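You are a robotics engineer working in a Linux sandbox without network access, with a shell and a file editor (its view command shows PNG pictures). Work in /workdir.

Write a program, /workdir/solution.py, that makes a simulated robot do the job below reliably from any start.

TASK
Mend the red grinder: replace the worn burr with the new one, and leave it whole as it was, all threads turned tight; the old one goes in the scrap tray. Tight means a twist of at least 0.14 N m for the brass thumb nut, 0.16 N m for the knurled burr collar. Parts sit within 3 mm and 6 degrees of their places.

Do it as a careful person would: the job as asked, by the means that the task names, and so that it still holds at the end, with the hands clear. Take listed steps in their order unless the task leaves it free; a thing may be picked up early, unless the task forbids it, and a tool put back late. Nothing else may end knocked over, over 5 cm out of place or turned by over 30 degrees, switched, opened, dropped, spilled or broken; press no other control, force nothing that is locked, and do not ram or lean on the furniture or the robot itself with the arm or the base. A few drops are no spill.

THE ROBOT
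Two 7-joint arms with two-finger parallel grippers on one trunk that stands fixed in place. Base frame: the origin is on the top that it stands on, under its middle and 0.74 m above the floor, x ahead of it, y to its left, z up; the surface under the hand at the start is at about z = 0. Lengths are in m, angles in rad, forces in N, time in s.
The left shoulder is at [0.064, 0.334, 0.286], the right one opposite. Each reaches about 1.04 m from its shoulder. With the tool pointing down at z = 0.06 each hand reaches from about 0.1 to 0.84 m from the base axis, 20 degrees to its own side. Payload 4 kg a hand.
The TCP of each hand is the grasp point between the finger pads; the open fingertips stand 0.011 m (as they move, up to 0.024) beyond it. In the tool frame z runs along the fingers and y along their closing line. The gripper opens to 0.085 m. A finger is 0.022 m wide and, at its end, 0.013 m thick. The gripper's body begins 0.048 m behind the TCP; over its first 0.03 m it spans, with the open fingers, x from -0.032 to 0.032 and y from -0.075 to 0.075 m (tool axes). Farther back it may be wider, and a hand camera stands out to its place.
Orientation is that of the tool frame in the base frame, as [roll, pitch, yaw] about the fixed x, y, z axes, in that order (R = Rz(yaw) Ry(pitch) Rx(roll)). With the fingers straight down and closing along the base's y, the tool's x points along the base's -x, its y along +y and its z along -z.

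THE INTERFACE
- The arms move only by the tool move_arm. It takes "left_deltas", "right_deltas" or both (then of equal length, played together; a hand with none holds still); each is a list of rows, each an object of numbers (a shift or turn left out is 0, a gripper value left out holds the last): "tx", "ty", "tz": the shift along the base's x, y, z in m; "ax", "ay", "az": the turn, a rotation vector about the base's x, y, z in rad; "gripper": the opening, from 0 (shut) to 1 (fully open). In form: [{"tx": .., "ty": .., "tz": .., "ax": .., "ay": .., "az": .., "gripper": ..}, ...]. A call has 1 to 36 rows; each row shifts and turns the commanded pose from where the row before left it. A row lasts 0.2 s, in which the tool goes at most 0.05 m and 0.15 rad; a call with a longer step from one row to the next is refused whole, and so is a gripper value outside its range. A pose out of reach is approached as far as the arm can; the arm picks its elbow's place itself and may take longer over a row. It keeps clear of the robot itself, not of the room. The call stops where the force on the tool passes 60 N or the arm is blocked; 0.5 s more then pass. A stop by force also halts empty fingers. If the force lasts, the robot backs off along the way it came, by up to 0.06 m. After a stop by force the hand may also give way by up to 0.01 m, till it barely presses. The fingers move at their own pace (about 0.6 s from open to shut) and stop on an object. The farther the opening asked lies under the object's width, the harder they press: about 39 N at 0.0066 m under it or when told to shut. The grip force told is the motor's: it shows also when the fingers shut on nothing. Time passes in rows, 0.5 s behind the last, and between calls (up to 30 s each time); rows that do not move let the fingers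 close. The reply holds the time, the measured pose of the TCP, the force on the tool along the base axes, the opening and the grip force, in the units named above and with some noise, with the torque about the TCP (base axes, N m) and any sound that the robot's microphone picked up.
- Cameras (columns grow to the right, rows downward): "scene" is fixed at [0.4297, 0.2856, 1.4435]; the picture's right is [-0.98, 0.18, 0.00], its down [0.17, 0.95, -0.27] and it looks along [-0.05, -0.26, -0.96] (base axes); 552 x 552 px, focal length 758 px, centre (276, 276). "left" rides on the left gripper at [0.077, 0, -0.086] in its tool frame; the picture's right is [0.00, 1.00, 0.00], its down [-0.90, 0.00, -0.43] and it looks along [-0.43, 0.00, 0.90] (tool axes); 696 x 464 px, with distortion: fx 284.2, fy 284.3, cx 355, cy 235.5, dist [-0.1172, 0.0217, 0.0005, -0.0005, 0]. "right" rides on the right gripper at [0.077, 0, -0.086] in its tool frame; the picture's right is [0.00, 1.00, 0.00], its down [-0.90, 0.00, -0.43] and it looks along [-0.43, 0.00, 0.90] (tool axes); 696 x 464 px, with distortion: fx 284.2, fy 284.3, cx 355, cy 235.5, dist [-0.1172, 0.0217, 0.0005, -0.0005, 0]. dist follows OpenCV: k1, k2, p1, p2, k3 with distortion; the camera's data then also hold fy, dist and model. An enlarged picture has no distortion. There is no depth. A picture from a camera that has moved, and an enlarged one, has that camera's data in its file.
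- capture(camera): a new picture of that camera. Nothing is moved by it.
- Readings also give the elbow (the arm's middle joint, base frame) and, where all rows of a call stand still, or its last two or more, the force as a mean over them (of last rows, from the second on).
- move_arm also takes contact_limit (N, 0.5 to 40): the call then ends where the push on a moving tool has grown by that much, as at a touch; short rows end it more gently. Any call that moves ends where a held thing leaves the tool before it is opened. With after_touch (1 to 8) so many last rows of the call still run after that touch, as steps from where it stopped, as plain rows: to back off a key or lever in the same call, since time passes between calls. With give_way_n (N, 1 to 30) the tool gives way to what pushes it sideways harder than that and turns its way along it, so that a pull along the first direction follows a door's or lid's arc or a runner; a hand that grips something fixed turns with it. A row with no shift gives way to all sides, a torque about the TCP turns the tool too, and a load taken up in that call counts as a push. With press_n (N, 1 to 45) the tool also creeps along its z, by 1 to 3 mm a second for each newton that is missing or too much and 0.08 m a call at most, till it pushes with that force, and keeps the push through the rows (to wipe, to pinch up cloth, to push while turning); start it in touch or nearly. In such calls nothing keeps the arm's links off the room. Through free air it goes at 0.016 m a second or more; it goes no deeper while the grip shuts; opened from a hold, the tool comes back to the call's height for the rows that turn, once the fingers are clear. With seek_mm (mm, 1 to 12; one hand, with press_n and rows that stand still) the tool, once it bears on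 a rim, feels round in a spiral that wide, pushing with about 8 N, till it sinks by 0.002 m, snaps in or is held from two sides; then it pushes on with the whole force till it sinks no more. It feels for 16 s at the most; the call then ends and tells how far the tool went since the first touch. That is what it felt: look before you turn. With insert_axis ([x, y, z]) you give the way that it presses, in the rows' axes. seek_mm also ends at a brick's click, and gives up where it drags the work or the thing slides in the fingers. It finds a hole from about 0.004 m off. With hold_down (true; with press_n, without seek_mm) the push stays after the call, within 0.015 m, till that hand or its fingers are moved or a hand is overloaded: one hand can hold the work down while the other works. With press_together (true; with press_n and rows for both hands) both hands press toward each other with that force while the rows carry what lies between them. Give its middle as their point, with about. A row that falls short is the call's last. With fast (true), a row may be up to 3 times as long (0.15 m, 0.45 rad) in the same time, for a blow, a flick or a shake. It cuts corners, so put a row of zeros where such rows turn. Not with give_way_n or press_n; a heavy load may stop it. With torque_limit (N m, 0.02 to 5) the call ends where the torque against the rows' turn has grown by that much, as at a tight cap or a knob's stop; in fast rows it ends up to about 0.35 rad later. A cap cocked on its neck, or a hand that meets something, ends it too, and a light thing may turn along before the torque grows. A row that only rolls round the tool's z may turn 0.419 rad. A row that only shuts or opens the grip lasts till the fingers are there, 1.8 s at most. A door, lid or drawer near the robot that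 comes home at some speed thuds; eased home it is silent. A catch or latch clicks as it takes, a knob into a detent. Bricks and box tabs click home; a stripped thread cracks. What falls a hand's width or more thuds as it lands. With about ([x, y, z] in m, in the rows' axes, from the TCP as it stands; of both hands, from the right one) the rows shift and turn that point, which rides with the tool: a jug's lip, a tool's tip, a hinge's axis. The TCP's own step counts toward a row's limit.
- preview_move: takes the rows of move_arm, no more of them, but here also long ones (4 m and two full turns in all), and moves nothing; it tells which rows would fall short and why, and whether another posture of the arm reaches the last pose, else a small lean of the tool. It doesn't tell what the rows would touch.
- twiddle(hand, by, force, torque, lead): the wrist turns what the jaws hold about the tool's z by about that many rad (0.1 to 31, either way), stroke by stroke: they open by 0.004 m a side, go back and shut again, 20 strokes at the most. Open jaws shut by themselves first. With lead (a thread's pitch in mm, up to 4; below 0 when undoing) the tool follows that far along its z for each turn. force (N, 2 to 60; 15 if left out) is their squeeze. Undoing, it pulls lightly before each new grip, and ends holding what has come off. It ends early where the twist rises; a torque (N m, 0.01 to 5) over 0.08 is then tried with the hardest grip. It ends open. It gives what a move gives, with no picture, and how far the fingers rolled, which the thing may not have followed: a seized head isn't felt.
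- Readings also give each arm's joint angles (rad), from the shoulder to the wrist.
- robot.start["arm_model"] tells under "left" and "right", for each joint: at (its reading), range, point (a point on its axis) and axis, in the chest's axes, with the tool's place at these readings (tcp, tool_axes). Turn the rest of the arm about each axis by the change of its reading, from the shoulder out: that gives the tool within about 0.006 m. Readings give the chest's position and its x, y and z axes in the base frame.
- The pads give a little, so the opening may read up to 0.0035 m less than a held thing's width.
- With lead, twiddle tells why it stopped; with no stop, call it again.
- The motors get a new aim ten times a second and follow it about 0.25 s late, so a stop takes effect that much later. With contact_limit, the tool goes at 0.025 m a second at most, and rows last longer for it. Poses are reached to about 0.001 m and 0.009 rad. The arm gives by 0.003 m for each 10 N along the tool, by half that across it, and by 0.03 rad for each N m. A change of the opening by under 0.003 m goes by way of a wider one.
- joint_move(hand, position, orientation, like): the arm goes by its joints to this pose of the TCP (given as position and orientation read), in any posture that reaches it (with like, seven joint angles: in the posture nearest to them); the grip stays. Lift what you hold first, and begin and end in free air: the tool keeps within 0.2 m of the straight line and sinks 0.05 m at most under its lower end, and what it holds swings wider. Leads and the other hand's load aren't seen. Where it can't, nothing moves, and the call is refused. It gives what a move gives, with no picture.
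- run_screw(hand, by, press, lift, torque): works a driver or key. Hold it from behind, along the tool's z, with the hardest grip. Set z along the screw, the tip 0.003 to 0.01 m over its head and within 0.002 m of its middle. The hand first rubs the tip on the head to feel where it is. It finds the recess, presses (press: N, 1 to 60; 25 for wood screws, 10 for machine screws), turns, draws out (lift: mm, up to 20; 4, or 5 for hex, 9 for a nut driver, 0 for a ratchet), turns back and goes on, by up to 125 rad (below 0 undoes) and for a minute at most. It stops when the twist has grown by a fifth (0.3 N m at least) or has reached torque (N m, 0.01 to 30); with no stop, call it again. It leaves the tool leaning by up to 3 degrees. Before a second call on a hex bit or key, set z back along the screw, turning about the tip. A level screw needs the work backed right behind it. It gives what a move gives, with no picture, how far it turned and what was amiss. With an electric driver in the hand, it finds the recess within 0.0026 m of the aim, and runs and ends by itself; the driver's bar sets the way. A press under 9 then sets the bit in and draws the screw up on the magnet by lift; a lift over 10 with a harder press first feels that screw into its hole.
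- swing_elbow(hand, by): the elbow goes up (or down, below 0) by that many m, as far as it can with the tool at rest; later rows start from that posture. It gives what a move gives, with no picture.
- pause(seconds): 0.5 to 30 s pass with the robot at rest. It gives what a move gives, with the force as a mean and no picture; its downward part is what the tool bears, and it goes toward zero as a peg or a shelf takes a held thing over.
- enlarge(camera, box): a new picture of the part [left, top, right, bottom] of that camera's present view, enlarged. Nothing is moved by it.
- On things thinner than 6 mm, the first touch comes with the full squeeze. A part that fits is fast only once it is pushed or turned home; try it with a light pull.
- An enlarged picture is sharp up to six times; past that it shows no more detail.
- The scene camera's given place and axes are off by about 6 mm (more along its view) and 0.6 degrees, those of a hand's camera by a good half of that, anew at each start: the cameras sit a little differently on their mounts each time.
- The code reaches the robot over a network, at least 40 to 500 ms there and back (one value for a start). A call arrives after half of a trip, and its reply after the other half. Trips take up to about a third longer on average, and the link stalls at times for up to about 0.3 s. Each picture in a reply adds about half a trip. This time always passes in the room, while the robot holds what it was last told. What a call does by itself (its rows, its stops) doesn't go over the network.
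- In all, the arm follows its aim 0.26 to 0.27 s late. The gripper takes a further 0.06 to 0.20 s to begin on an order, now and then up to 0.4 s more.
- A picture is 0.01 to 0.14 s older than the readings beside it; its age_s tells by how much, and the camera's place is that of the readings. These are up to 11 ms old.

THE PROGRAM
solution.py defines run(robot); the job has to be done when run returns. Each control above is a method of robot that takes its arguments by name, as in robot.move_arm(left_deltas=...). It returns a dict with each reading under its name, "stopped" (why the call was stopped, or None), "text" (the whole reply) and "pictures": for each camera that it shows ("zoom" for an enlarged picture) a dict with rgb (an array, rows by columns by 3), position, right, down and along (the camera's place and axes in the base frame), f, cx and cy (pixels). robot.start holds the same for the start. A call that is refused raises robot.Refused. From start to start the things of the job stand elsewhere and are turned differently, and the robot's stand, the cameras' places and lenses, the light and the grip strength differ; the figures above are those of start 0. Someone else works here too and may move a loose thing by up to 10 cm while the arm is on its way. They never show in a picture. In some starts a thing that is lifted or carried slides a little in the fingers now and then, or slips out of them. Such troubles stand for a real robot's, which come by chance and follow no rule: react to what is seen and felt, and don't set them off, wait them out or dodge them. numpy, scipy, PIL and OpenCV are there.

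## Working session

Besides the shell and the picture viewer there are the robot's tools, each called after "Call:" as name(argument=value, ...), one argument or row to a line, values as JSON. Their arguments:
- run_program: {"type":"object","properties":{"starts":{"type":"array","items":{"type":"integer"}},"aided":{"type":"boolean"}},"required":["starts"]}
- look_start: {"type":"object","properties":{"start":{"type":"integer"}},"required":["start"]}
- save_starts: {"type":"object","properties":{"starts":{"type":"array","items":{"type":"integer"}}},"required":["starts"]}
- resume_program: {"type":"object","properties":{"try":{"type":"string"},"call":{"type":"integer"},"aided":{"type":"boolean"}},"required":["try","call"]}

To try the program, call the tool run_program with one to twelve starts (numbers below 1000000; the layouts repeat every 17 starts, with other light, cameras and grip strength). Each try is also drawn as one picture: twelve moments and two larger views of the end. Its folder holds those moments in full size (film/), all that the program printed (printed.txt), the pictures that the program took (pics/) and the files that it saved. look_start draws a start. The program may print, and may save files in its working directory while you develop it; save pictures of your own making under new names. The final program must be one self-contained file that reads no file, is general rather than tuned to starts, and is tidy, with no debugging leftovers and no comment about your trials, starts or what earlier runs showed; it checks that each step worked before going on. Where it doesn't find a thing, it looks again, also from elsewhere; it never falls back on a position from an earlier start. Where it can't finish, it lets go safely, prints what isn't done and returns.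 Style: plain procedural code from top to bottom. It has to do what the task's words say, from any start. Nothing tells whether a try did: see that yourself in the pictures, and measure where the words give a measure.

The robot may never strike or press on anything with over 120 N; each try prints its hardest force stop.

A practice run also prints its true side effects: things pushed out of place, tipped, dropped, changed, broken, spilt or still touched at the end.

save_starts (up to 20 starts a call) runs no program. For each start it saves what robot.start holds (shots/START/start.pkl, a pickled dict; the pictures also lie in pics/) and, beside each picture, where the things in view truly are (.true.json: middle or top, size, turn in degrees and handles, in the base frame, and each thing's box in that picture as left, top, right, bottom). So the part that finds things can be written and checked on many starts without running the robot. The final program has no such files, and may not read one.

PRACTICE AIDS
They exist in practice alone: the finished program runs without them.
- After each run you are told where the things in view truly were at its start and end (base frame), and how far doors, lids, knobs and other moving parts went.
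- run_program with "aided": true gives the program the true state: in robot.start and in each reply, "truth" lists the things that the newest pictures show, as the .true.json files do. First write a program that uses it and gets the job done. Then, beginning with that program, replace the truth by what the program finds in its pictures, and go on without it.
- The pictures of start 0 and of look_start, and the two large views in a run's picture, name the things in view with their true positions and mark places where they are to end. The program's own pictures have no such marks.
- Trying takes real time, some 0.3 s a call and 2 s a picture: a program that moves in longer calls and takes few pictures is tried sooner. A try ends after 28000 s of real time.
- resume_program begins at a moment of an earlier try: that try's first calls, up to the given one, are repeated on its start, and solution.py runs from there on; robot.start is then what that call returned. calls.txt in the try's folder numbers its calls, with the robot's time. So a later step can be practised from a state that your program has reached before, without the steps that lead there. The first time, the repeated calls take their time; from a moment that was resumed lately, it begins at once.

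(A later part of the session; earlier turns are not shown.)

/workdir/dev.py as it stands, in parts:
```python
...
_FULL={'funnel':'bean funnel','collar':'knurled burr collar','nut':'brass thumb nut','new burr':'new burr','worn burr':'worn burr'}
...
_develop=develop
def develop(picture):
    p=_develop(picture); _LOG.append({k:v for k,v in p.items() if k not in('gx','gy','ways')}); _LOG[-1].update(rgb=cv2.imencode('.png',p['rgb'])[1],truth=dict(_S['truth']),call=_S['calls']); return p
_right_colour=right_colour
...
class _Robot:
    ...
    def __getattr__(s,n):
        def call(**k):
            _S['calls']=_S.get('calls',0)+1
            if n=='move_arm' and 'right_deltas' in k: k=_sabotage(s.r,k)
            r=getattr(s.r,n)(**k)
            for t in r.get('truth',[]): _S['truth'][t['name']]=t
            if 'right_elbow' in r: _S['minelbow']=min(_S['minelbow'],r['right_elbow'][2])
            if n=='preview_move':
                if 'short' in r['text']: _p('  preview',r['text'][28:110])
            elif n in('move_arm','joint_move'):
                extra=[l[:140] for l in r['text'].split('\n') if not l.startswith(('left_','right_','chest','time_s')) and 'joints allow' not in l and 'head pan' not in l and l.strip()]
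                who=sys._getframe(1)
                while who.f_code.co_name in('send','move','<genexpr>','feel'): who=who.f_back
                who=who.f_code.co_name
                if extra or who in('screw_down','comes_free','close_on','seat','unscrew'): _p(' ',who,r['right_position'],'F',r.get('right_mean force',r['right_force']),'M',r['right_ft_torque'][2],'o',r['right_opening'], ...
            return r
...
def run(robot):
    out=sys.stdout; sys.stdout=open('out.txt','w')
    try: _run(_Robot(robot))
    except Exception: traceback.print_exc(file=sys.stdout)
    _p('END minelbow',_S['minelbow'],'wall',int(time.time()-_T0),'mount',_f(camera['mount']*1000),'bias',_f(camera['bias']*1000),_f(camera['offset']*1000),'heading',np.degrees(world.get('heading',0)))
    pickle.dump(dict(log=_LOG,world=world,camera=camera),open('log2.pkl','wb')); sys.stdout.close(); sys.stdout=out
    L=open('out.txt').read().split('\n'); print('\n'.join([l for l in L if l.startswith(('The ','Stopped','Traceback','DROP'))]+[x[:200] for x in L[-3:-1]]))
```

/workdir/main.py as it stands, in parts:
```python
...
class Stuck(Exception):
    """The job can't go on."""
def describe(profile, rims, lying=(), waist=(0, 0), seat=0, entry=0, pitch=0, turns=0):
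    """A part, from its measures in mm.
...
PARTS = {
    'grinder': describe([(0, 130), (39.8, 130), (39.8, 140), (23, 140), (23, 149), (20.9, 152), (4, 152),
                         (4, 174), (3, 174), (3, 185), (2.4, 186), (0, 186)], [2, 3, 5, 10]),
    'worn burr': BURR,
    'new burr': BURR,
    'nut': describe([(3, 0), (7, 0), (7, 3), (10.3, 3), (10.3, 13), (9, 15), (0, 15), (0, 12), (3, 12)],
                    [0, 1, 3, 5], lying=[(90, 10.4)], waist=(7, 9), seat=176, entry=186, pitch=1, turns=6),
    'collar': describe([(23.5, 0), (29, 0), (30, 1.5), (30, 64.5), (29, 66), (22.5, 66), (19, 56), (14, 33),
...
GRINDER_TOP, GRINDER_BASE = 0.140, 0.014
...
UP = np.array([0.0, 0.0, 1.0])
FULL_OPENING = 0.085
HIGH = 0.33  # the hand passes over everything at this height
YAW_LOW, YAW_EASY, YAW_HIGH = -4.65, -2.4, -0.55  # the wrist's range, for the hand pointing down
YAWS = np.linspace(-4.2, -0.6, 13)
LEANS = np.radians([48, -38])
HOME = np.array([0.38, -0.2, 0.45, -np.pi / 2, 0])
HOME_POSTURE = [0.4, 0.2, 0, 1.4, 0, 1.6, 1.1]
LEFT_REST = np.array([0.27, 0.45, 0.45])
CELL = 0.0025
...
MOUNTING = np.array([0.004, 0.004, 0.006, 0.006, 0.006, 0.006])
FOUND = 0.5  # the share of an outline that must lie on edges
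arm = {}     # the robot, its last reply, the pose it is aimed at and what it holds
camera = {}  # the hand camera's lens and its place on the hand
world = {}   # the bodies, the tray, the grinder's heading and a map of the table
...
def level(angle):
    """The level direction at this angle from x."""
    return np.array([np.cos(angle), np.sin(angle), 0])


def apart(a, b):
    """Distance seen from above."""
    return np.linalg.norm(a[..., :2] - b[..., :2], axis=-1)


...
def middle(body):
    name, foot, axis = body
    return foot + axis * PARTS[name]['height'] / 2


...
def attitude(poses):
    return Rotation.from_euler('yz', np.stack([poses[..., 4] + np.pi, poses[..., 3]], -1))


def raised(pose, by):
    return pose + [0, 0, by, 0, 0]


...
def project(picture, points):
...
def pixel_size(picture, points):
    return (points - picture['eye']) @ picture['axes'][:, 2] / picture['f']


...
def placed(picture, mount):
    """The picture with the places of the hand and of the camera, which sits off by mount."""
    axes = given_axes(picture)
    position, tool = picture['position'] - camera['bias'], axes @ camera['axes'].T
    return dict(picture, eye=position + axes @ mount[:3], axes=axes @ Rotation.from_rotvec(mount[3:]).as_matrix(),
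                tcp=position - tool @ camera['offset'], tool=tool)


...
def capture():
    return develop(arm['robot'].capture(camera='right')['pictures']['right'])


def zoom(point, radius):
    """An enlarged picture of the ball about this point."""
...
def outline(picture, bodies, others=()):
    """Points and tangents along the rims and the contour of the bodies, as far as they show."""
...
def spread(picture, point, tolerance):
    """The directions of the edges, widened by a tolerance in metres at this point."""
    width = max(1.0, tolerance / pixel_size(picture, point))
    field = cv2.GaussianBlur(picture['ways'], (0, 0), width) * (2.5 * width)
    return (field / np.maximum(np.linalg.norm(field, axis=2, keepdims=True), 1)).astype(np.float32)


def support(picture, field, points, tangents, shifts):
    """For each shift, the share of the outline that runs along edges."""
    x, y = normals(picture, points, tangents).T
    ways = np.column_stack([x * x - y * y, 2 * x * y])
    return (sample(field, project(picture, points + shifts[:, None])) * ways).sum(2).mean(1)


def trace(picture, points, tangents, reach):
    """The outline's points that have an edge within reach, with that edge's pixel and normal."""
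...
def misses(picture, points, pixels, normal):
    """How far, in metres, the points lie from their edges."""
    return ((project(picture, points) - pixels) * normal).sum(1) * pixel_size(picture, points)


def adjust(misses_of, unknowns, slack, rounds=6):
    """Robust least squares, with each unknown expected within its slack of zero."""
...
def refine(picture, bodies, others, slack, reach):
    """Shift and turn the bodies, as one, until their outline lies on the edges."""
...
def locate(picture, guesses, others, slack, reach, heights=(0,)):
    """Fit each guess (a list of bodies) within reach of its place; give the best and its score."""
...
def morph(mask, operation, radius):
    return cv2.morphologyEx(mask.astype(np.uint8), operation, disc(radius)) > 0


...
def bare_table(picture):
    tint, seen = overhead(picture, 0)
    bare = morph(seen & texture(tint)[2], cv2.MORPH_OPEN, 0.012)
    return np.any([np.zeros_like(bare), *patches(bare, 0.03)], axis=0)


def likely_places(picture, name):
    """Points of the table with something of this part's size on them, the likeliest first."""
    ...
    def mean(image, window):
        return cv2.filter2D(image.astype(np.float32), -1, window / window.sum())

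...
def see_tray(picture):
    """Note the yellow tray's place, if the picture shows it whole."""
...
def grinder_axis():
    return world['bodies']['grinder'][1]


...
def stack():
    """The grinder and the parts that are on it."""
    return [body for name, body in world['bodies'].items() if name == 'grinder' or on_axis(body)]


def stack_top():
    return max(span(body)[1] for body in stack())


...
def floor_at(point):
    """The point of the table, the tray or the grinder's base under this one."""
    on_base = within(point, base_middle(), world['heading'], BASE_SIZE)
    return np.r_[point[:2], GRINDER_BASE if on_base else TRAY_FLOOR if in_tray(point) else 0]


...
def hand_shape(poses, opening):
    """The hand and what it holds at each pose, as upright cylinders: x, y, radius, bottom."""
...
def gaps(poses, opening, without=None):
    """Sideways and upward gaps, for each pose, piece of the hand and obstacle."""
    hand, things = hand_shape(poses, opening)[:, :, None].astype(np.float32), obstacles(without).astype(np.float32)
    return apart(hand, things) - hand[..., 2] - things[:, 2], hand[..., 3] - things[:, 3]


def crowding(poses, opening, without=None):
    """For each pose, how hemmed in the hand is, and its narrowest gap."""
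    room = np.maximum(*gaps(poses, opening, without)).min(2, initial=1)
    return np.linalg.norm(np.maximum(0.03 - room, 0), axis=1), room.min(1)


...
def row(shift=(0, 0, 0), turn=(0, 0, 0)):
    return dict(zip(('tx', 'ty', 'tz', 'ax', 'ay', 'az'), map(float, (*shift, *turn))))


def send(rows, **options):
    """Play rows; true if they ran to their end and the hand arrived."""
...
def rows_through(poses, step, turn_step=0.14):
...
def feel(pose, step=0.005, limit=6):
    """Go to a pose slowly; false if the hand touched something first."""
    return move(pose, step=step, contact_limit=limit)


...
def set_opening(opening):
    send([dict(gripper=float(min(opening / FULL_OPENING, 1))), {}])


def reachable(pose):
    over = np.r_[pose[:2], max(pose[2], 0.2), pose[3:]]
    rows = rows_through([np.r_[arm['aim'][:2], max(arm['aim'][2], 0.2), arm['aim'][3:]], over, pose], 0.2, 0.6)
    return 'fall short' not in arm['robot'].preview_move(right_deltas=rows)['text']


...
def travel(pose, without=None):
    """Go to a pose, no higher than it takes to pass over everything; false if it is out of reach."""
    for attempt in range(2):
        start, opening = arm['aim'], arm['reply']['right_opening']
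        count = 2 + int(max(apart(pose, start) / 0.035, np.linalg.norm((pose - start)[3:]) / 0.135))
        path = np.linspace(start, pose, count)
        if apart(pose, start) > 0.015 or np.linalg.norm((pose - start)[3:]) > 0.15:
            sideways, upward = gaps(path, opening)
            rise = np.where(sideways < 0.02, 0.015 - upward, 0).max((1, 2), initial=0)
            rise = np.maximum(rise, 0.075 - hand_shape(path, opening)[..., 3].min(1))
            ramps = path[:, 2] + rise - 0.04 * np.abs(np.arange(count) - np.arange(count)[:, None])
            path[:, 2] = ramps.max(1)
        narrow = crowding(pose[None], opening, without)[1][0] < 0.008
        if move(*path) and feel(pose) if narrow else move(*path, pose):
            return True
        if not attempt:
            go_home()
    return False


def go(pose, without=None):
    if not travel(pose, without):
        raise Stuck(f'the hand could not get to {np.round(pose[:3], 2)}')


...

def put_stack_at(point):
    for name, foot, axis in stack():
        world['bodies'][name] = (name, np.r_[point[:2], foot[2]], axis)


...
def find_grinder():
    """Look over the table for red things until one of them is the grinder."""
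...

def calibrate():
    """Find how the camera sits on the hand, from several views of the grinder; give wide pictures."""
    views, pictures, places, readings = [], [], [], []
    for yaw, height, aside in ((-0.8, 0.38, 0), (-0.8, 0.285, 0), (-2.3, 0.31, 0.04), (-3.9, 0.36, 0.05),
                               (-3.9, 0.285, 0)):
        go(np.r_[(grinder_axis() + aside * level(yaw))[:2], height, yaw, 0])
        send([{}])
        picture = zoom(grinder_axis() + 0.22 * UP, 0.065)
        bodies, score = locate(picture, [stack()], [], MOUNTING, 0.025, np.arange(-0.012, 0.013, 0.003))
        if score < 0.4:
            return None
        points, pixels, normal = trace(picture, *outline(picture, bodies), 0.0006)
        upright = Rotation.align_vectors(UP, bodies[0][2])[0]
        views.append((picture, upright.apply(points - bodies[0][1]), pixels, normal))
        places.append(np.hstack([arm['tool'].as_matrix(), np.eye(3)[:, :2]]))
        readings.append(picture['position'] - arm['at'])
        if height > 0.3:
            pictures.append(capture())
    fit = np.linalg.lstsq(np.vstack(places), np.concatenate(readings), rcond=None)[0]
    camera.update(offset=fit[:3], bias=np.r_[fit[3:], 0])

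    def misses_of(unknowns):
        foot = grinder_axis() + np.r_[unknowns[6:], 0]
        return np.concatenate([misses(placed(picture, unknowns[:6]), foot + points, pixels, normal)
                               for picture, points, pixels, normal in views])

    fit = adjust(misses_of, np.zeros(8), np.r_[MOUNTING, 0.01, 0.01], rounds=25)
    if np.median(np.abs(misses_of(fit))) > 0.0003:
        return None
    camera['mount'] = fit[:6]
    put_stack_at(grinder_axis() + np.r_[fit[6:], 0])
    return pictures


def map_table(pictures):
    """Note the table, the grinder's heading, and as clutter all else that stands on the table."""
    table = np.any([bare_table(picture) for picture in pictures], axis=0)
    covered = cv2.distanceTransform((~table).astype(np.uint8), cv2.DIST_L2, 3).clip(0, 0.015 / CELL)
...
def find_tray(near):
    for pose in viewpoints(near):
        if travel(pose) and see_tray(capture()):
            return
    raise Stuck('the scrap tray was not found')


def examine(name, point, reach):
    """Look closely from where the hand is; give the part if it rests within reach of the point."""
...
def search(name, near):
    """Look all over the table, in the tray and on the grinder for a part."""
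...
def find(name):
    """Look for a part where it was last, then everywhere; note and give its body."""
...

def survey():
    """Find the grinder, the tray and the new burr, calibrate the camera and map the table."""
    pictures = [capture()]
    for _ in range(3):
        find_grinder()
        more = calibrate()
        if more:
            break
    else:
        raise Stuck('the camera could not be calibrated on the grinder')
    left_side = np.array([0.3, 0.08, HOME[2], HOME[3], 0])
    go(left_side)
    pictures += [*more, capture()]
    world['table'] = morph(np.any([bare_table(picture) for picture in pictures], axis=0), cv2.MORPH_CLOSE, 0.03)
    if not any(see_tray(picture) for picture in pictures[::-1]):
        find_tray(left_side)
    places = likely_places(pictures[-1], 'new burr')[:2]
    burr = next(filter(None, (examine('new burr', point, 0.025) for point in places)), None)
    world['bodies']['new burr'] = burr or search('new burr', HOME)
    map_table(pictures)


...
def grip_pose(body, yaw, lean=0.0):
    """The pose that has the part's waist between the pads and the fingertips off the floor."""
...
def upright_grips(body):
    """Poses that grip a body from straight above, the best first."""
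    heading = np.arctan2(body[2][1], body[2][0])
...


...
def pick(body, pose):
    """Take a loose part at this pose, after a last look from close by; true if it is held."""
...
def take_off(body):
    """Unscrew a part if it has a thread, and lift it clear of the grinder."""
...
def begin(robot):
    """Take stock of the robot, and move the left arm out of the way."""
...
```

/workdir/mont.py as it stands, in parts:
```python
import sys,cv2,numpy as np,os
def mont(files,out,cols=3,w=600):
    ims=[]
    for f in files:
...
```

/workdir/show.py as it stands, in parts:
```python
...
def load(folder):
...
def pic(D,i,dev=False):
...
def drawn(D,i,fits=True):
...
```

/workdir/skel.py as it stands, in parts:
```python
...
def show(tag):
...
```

View /workdir/v/a.png

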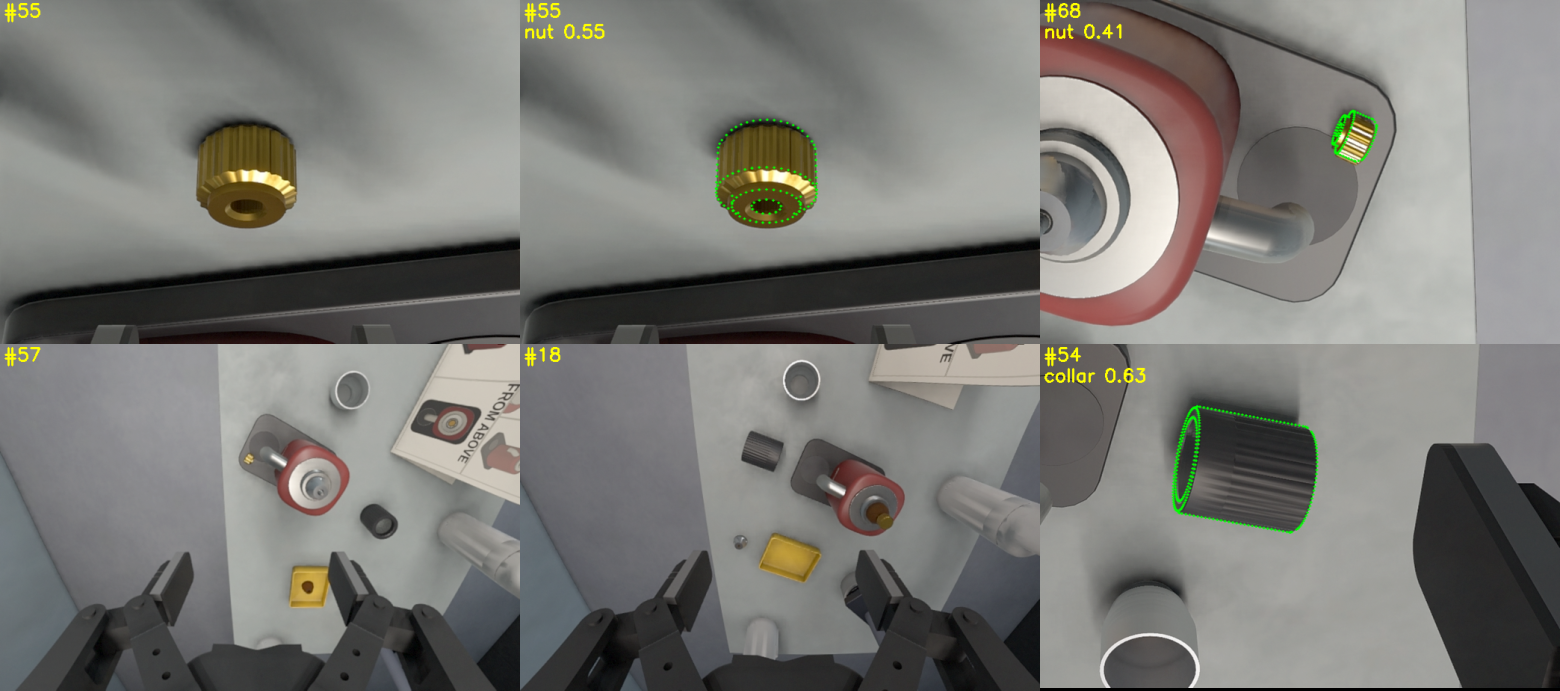

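```bash
cd /workdir && python3 - <<'E'
import show,cv2,numpy as np
from mont import mont
D=show.load('runs/016_start10'); print(D['log'][55]['truth']['brass thumb nut'],D['log'][68]['truth']['brass thumb nut'])
def crop(D,i,k=0.3):
    im=show.drawn(D,i,False); p=show.pic(D,i)
    t=p['truth']['brass thumb nut']; u,v=show.M.project(p,np.array(t['centre'])); r=0.018/show.M.pixel_size(p,np.array(t['centre']))
    return cv2.getRectSubPix(im,(int(2*r),int(2*r)),(u,v))
a=[crop(D,i) for i in (55,41,54,68)]
D=show.load('runs/016_start12'); a+=[crop(D,i) for i in (63,66,67,68,69,86,90,65)]
for i in (63,66,67,68,69,86,90): print(i,D['log'][i]['truth']['brass thumb nut'])
mont(a,'v/a.png',4,380)
E
```

```text
{'name': 'brass thumb nut', 'centre': [0.459, -0.004, 0.008], 'size': [0.021, 0.021, 0.015], 'yaw': 23.0, 'tilt': 180, 'foot_top_z': [0.0, 0.015]} {'name': 'brass thumb nut', 'centre': [0.544, -0.063, 0.026], 'size': [0.021, 0.021, 0.015], 'yaw': 104.0, 'tilt': 90, 'foot_top_z': [0.012, 0.039]}
63 {'name': 'brass thumb nut', 'centre': [0.258, 0.024, 0.008], 'size': [0.021, 0.021, 0.015], 'yaw': 121.0, 'tilt': 180, 'foot_top_z': [0.0, 0.015]}
66 {'name': 'brass thumb nut', 'centre': [0.599, -0.505, 0.01], 'size': [0.021, 0.021, 0.015], 'yaw': -115.0, 'tilt': 90, 'foot_top_z': [-0.004, 0.023]}
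67 {'name': 'brass thumb nut', 'centre': [0.249, 0.061, 0.01], 'size': [0.021, 0.021, 0.015], 'yaw': 64.0, 'tilt': 90, 'foot_top_z': [-0.004, 0.023]}
68 {'name': 'brass thumb nut', 'centre': [0.249, 0.061, 0.01], 'size': [0.021, 0.021, 0.015], 'yaw': 64.0, 'tilt': 90, 'foot_top_z': [-0.004, 0.023]}
69 {'name': 'brass thumb nut', 'centre': [0.245, 0.053, 0.01], 'size': [0.021, 0.021, 0.015], 'yaw': 64.0, 'tilt': 90, 'foot_top_z': [-0.004, 0.023]}
86 {'name': 'brass thumb nut', 'centre': [0.245, 0.053, 0.01], 'size': [0.021, 0.021, 0.015], 'yaw': 64.0, 'tilt': 90, 'foot_top_z': [-0.004, 0.023]}
90 {'name': 'brass thumb nut', 'centre': [0.244, 0.051, 0.01], 'size': [0.021, 0.021, 0.015], 'yaw': 43.0, 'tilt': 90, 'foot_top_z': [-0.004, 0.023]}
```

View /workdir/v/a.png

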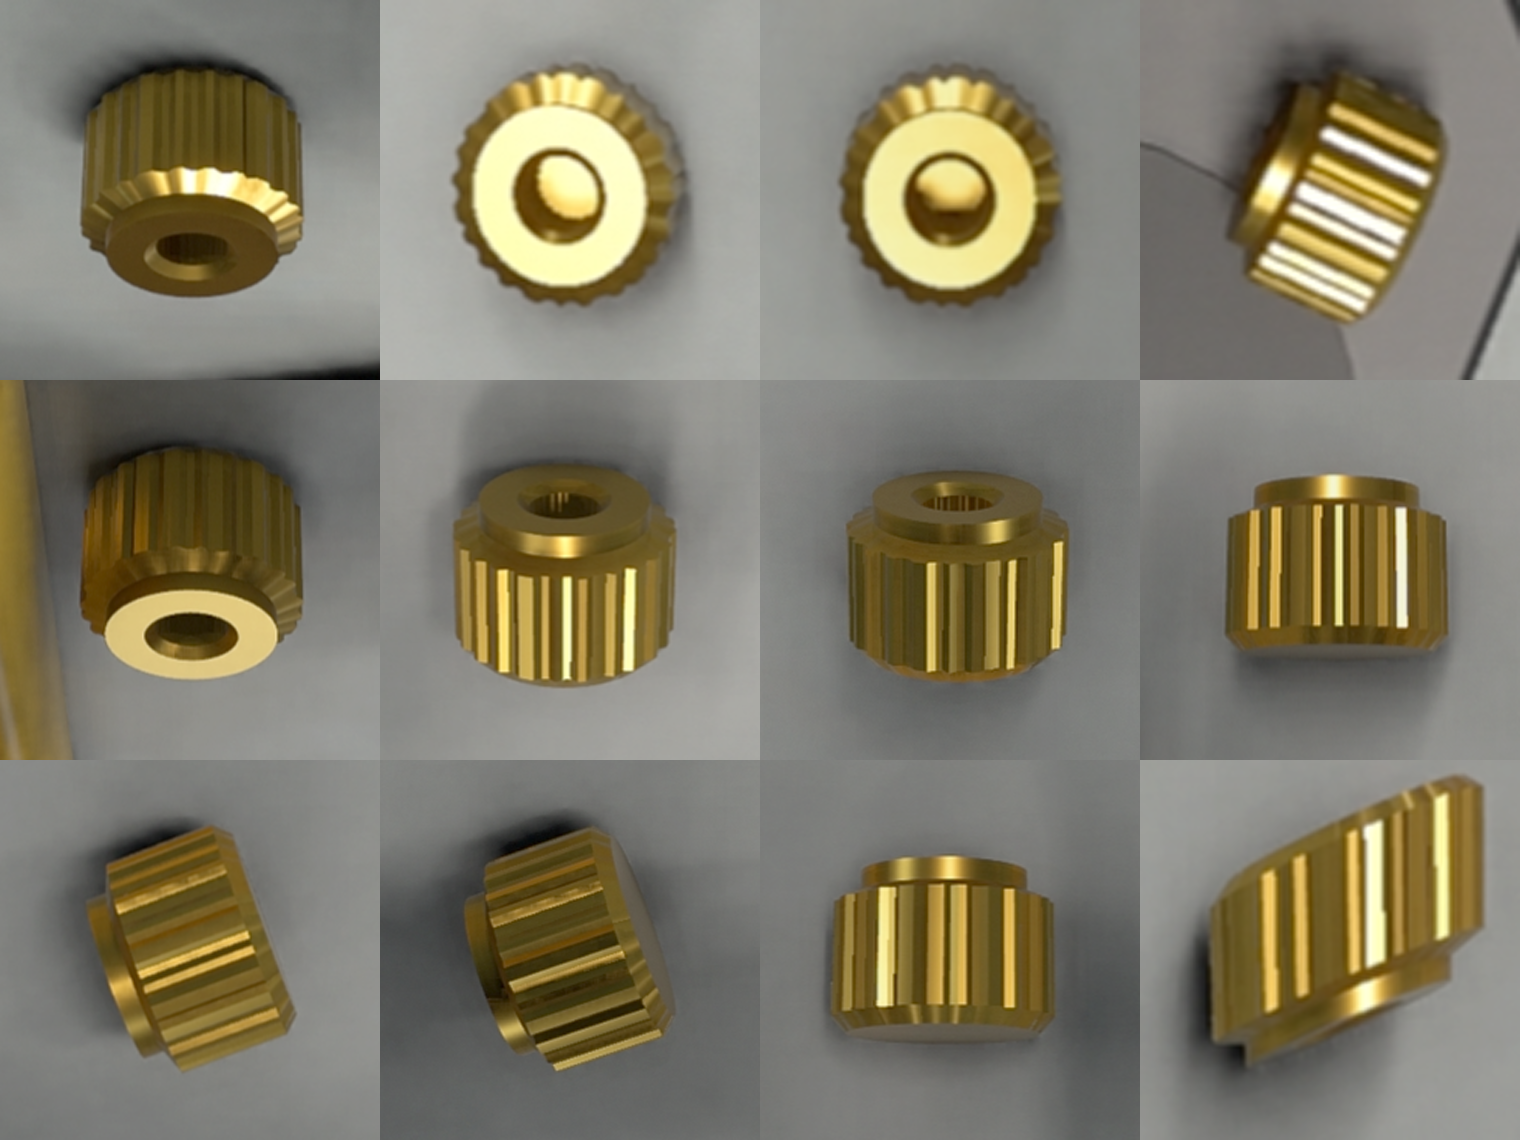

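```bash
cd /workdir && cat > prof.py <<'E'
import show,cv2,numpy as np
M=show.M
FULL={'funnel':'bean funnel','collar':'knurled burr collar','nut':'brass thumb nut','new burr':'new burr','worn burr':'worn burr'}
def true_body(p,name):
    t=p['truth'][FULL[name]]; ti=np.radians(t['tilt']); best=None
    f=M.spread(p,np.array(t['centre']),0.0008)
    G=[]
    for h in (np.radians(np.arange(0,360,6)) if 5<t['tilt']<175 else [0]):
        ax=np.sin(ti)*M.level(h)+np.cos(ti)*M.UP
        G.append([(name,np.array(t['centre'])-ax*M.PARTS[name]['height']/2,ax)])
    return M.locate(p,G,[],np.array([.001,.001,.0007,.03,.03,.1]),0.002)
def score(p,b):
    pts,tg=M.outline(p,b); return M.support(p,M.spread(p,M.middle(b[0]),0.0003),pts,tg,np.zeros((1,3)))[0]
if __name__=='__main__':
    P=[]
    D=show.load('runs/016_start10'); P+=[show.pic(D,i,True) for i in (55,41,54,68)]
    D=show.load('runs/016_start12'); P+=[show.pic(D,i,True) for i in (63,66,67,68,69,86,90)]
    D=show.load('runs/016_start1'); P+=[show.pic(D,i,True) for i in (53,54)]
    def make(v):
        cs,rb,hb,R,h1,h2,rt=v
        M.PARTS['nut']=M.describe([(cs,0),(rb,0),(rb,hb),(R,h1),(R,h2),(rt,15),(0,15),(0,12),(3,12),(3,1)],[0,1,2,3,4,5],lying=[(90,10.4)])
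    v=np.array([3.9,7.5,2,10.3,3.2,13.5,9]); make(v)
    F=[None]*len(P)
    B=[true_body(p,'nut')[0] for p in P]; F=[M.spread(p,M.middle(b[0]),0.0003) for p,b in zip(P,B)]
    def total(v):
        make(v); s=[]
        for p,b,f in zip(P,B,F):
            b=M.refine(p,b,[],np.array([.001,.001,.001,.03,.03,.1]),0.0007); pts,tg=M.outline(p,b); s.append(M.support(p,f,pts,tg,np.zeros((1,3)))[0])
        return np.mean(s),np.round(s,2)
    best=total(v); print(best)
    for step in (0.3,0.15):
        for it in range(2):
            for i in range(7):
                for d in (step,-step):
                    w=v.copy(); w[i]+=d; t=total(w)
                    if t[0]>best[0]: v,best=w,t; break
        print(v,best)
E
python3 prof.py; python3 - <<'E'
import show,cv2,numpy as np
from mont import mont
def crop(D,i,n,R):
    im=show.drawn(D,i,False); p=show.pic(D,i)
    t=p['truth'][n]; u,v=show.M.project(p,np.array(t['centre'])); r=R/show.M.pixel_size(p,np.array(t['centre']))
    return cv2.getRectSubPix(im,(int(2*r),int(2*r)),(u,v))
D=show.load('runs/016_start12'); a=[crop(D,i,'knurled burr collar',0.055) for i in (54,55,56)]
D=show.load('runs/016_start2'); a+=[crop(D,i,'bean funnel',0.055) for i in (17,)]
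mont(a,'v/a.png',4,400)
E
```

```text
(np.float64(0.5737585574458048), array([0.65, 0.56, 0.58, 0.33, 0.66, 0.6 , 0.6 , 0.52, 0.48, 0.39, 0.44,
       0.84, 0.82]))
[ 4.2  7.8  2.  10.3  2.9 13.5  9. ] (np.float64(0.6250387654893325), array([0.7 , 0.72, 0.74, 0.36, 0.75, 0.66, 0.66, 0.55, 0.49, 0.39, 0.45,
       0.84, 0.81]))
[ 4.35  7.95  2.   10.3   2.9  13.5   9.  ] (np.float64(0.6274234414339), array([0.7 , 0.76, 0.78, 0.36, 0.74, 0.66, 0.65, 0.54, 0.49, 0.4 , 0.45,
       0.84, 0.79]))
```

View /workdir/v/a.png

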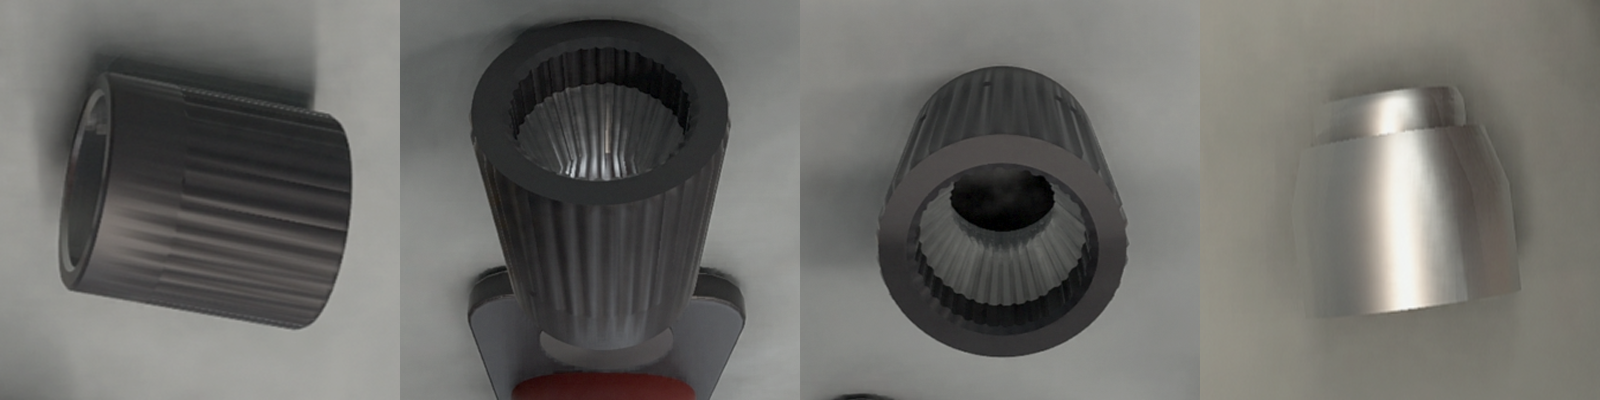

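```bash
cd /workdir && cp main.py main_v1.py && python3 - <<'E'
s=open('main.py').read()
def rep(a,b,cnt=1):
    global s
    assert s.count(a)>=1,a
    s=s.replace(a,b)
def fn(name,new):
    global s
    a=s.index(f'def {name}('); b=s.index('\n\n\n',a)
    s=s[:a]+new.strip('\n')+s[b:]
rep("""    'nut': describe([(3, 0), (7, 0), (7, 3), (10.3, 3), (10.3, 13), (9, 15), (0, 15), (0, 12), (3, 12)],
                    [0, 1, 3, 5], lying=[(90, 10.4)], waist=(7, 9), seat=176, entry=186, pitch=1, turns=6),""",
"""    'nut': describe([(4.3, 0), (7.9, 0), (7.9, 2), (10.3, 2.9), (10.3, 13.5), (9, 15), (0, 15), (0, 12), (3, 12),
                     (3, 1.3)], [0, 1, 2, 5], lying=[(90, 10.4)], waist=(7, 9), seat=176, entry=186, pitch=1, turns=6),""")
fn('calibrate','''
def calibrate():
    """Find how the camera sits on the hand, from several views of the grinder; true if they agree."""
    views, places, readings = [], [], []
    world['lookouts'] = []
    for yaw, height, aside in ((-0.8, LOOKOUT, 0), (-0.8, 0.285, 0), (-2.35, 0.3, 0.05), (-2.35, LOOKOUT, 0),
                               (-3.9, 0.285, 0), (-3.9, LOOKOUT, 0)):
        go(np.r_[(grinder_axis() + aside * level(yaw + np.pi / 2))[:2], height, yaw, 0])
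        send([{}])
        picture = zoom(grinder_axis() + 0.22 * UP, 0.065)
        places.append(np.hstack([arm['tool'].as_matrix(), np.eye(3)[:, :2]]))
        readings.append(picture['position'] - arm['at'])
        bodies, score = locate(picture, [stack()], [], MOUNTING, 0.025, np.arange(-0.012, 0.013, 0.003))
        if score > FOUND:
            points, pixels, normal = trace(picture, *outline(picture, bodies), 0.0006)
            upright = Rotation.align_vectors(UP, bodies[0][2])[0]
            views.append((picture, upright.apply(points - bodies[0][1]), pixels, normal))
        if height == LOOKOUT:
            world['lookouts'].append((arm['aim'], capture()))
    if len(views) < 4:
        return False
    fit = np.linalg.lstsq(np.vstack(places), np.concatenate(readings), rcond=None)[0]
    camera.update(offset=fit[:3], bias=np.r_[fit[3:], 0])

    def misses_of(unknowns):
        foot = grinder_axis() + np.r_[unknowns[6:], 0]
        return np.concatenate([misses(placed(picture, unknowns[:6]), foot + points, pixels, normal)
                               for picture, points, pixels, normal in views])

    fit = adjust(misses_of, np.zeros(8), np.r_[MOUNTING, 0.01, 0.01], rounds=25)
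    if np.median(np.abs(misses_of(fit))) > 0.0003:
        return False
    camera['mount'] = fit[:6]
    world['lookouts'] = [(pose, placed(picture, fit[:6])) for pose, picture in world['lookouts']]
    put_stack_at(grinder_axis() + np.r_[fit[6:], 0])
    return True
''')
fn('survey','''
def survey():
    """Find the grinder, the tray and the new burr, calibrate the camera and map the table."""
    for _ in range(3):
        find_grinder()
        if calibrate():
            break
    else:
        raise Stuck('the camera could not be calibrated on the grinder')
    go(LEFT_LOOKOUT)
    world['lookouts'].append((LEFT_LOOKOUT, capture()))
    pictures = [picture for _, picture in world['lookouts']]
    world['table'] = morph(np.any([bare_table(picture) for picture in pictures], axis=0), cv2.MORPH_CLOSE, 0.03)
    if not any(see_tray(picture) for picture in pictures[::-1]):
        find_tray(LEFT_LOOKOUT)
    places = likely_places(pictures[-1], 'new burr')[:2]
    burr = next(filter(None, (examine('new burr', point, 0.025) for point in places)), None)
    world['bodies']['new burr'] = burr or search('new burr', HOME)
    map_table(pictures)
''')
rep("HIGH = 0.33  # the hand passes over everything at this height\n","HIGH = 0.33  # the hand passes over everything at this height\nLOOKOUT = 0.42\n")
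rep("LEFT_REST =","LEFT_LOOKOUT = np.array([0.3, 0.08, 0.45, -np.pi / 2, 0])\nLEFT_REST =")
rep('''def put_stack_at(point):''','''def near_views(point):
    """Poses from which the camera sees this point from close by, the freest first."""
    poses = np.array([np.r_[point[:2], point[2] + 0.13, yaw, 0] for yaw in YAWS])
    poses[:, 2] += rise_needed(poses, FULL_OPENING)
    eyes = poses[:, :3] + attitude(poses).apply(camera['offset'])
    cost = poses[:, 2] - np.minimum(apart(eyes, grinder_axis()), 0.15) + 0.002 * np.abs(YAWS - YAW_EASY)
    return poses[np.argsort(cost)]


def put_stack_at(point):''')
rep('''def crowding(poses''','''def rise_needed(poses, opening):
    """How far each pose has to be raised for the hand to be well clear of everything."""
    sideways, upward = gaps(poses, opening)
    return np.where(sideways < 0.02, 0.015 - upward, 0).max((1, 2), initial=0)


def crowding(poses''')
rep('''            sideways, upward = gaps(path, opening)
            rise = np.where(sideways < 0.02, 0.015 - upward, 0).max((1, 2), initial=0)
            rise = np.maximum(rise, 0.075 - hand_shape(path, opening)[..., 3].min(1))
''','''            rise = np.maximum(rise_needed(path, opening), 0.075 - hand_shape(path, opening)[..., 3].min(1))
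''')
open('main.py','w').write(s)
d=open('dev.py').read()
d=d.replace("'j7',r['right_joint angles'][6],","'j7',r['right_joint angles'][6],'e',r['right_elbow'][2],")
d=d.replace("pickle.dump(dict(log=_LOG,world=world,","pickle.dump(dict(log=_LOG,world=dict(world,lookouts=[(a,b['idx']) for a,b in world.get('lookouts',[])]),")
d=d.replace("p=_develop(picture); _LOG","p=_develop(picture); p['idx']=len(_LOG); _LOG")
d=d.replace("truth=dict(_S['truth']),call=_S['calls'])","truth=dict(_S['truth']),call=_S['calls'],tag=_S.get('tag'),bodies=dict(world['bodies']))")
open('dev.py','w').write(d)
E
cat > data.py <<'E'

def _truth_body(name):
    t=_S['truth'][_FULL[name]]; return np.array(t['centre']),t['tilt']
def _drop(name,rng):
    """carry the held part a little way from over the axis and let it fall"""
    off=rng.choice([0.004,0.015,0.03,0.05,0.075,0.1]); a=rng.uniform(0,2*np.pi)
    pose=arm['aim'].copy(); way=np.r_[off*level(a)[:2],0,0,0]
    rows=rows_through([pose+way],0.025); rows[-1]=dict(rows[-1],gripper=1.0)
    arm['held']=None; send(rows+[row(min(off,0.025)*level(a))]+[{}]*8)
    print('DROP',name,off,flush=True)
    for k,(pose,before) in enumerate(world['lookouts']):
        if k==3 and name!='nut': continue
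        go(pose); _S['tag']=('wide',name,k); capture()
        c,t=_truth_body(name)
        if c[2]>-0.05 and k<3: _S['tag']=('far',name,k); zoom(c+np.r_[rng.uniform(-.01,.01,2),0],0.012+PARTS[name]['radius']+np.hypot(PARTS[name]['radius'],PARTS[name]['height']/2))
    c,t=_truth_body(name); print('DROP ->',np.round(c-grinder_axis(),3),t,flush=True)
    if c[2]<-0.05: return True
    floor=floor_at(c) if c[2]<0.12 else np.r_[c[:2],max(stack_top()-0.04,GRINDER_TOP)]
    poses=near_views(floor); second=next(p for p in poses if abs(p[3]-poses[0][3])>1.4)
    for pose in (poses[0],second):
        if reachable(pose) and travel(pose):
            _S['tag']=('near',name,0); zoom(c+np.r_[rng.uniform(-.005,.005,2),0],0.02+np.hypot(PARTS[name]['radius'],PARTS[name]['height']/2))
    _S['tag']=None
    c,t=_truth_body(name)
    if c[2]>0.12: return False
    ax=np.sin(np.radians(t))*level(0)+np.cos(np.radians(t))*UP
    world['bodies'][name]=(name,c-ax*PARTS[name]['height']/2,ax)
    return True
def _run(robot):
    begin(robot); survey()
    rng=np.random.default_rng(int(robot.start['pictures']['scene']['rgb'].sum()))
    for name in ('funnel','collar','nut','worn burr'):
        take_off(find(name))
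        if not arm['held']: return
        if not _drop(name,rng):
            c,t=_truth_body(name)
            ax=UP; body=(name,c-UP*PARTS[name]['height']/2,UP); pose=grip_pose(body,YAW_EASY); pose[2]=max(pose[2],0.168)
            set_opening(FULL_OPENING if name in('funnel','collar') else 0.05); go(raised(pose,0.07)); feel(pose); set_opening(0)
            if arm['reply']['right_opening']<0.008: print('DROP could not clear'); return
            feel(raised(arm['aim'],0.07),limit=10); go(np.r_[grinder_axis()[:2],0.3,YAW_EASY,0])
            go(np.r_[grinder_axis()[:2]+0.16*level(world['heading']+rng.choice([-1.3,1.3]))[:2],0.17,YAW_EASY,0]); _drop(name,rng)
    body=find('new burr'); pick(body,upright_grips(body)[0]); go(np.r_[grinder_axis()[:2],0.23,YAW_EASY,0]); _drop('new burr',rng)
E
cat main.py dev.py data.py > solution.py && python3 -c "import solution"
```

```text
(no output)
```

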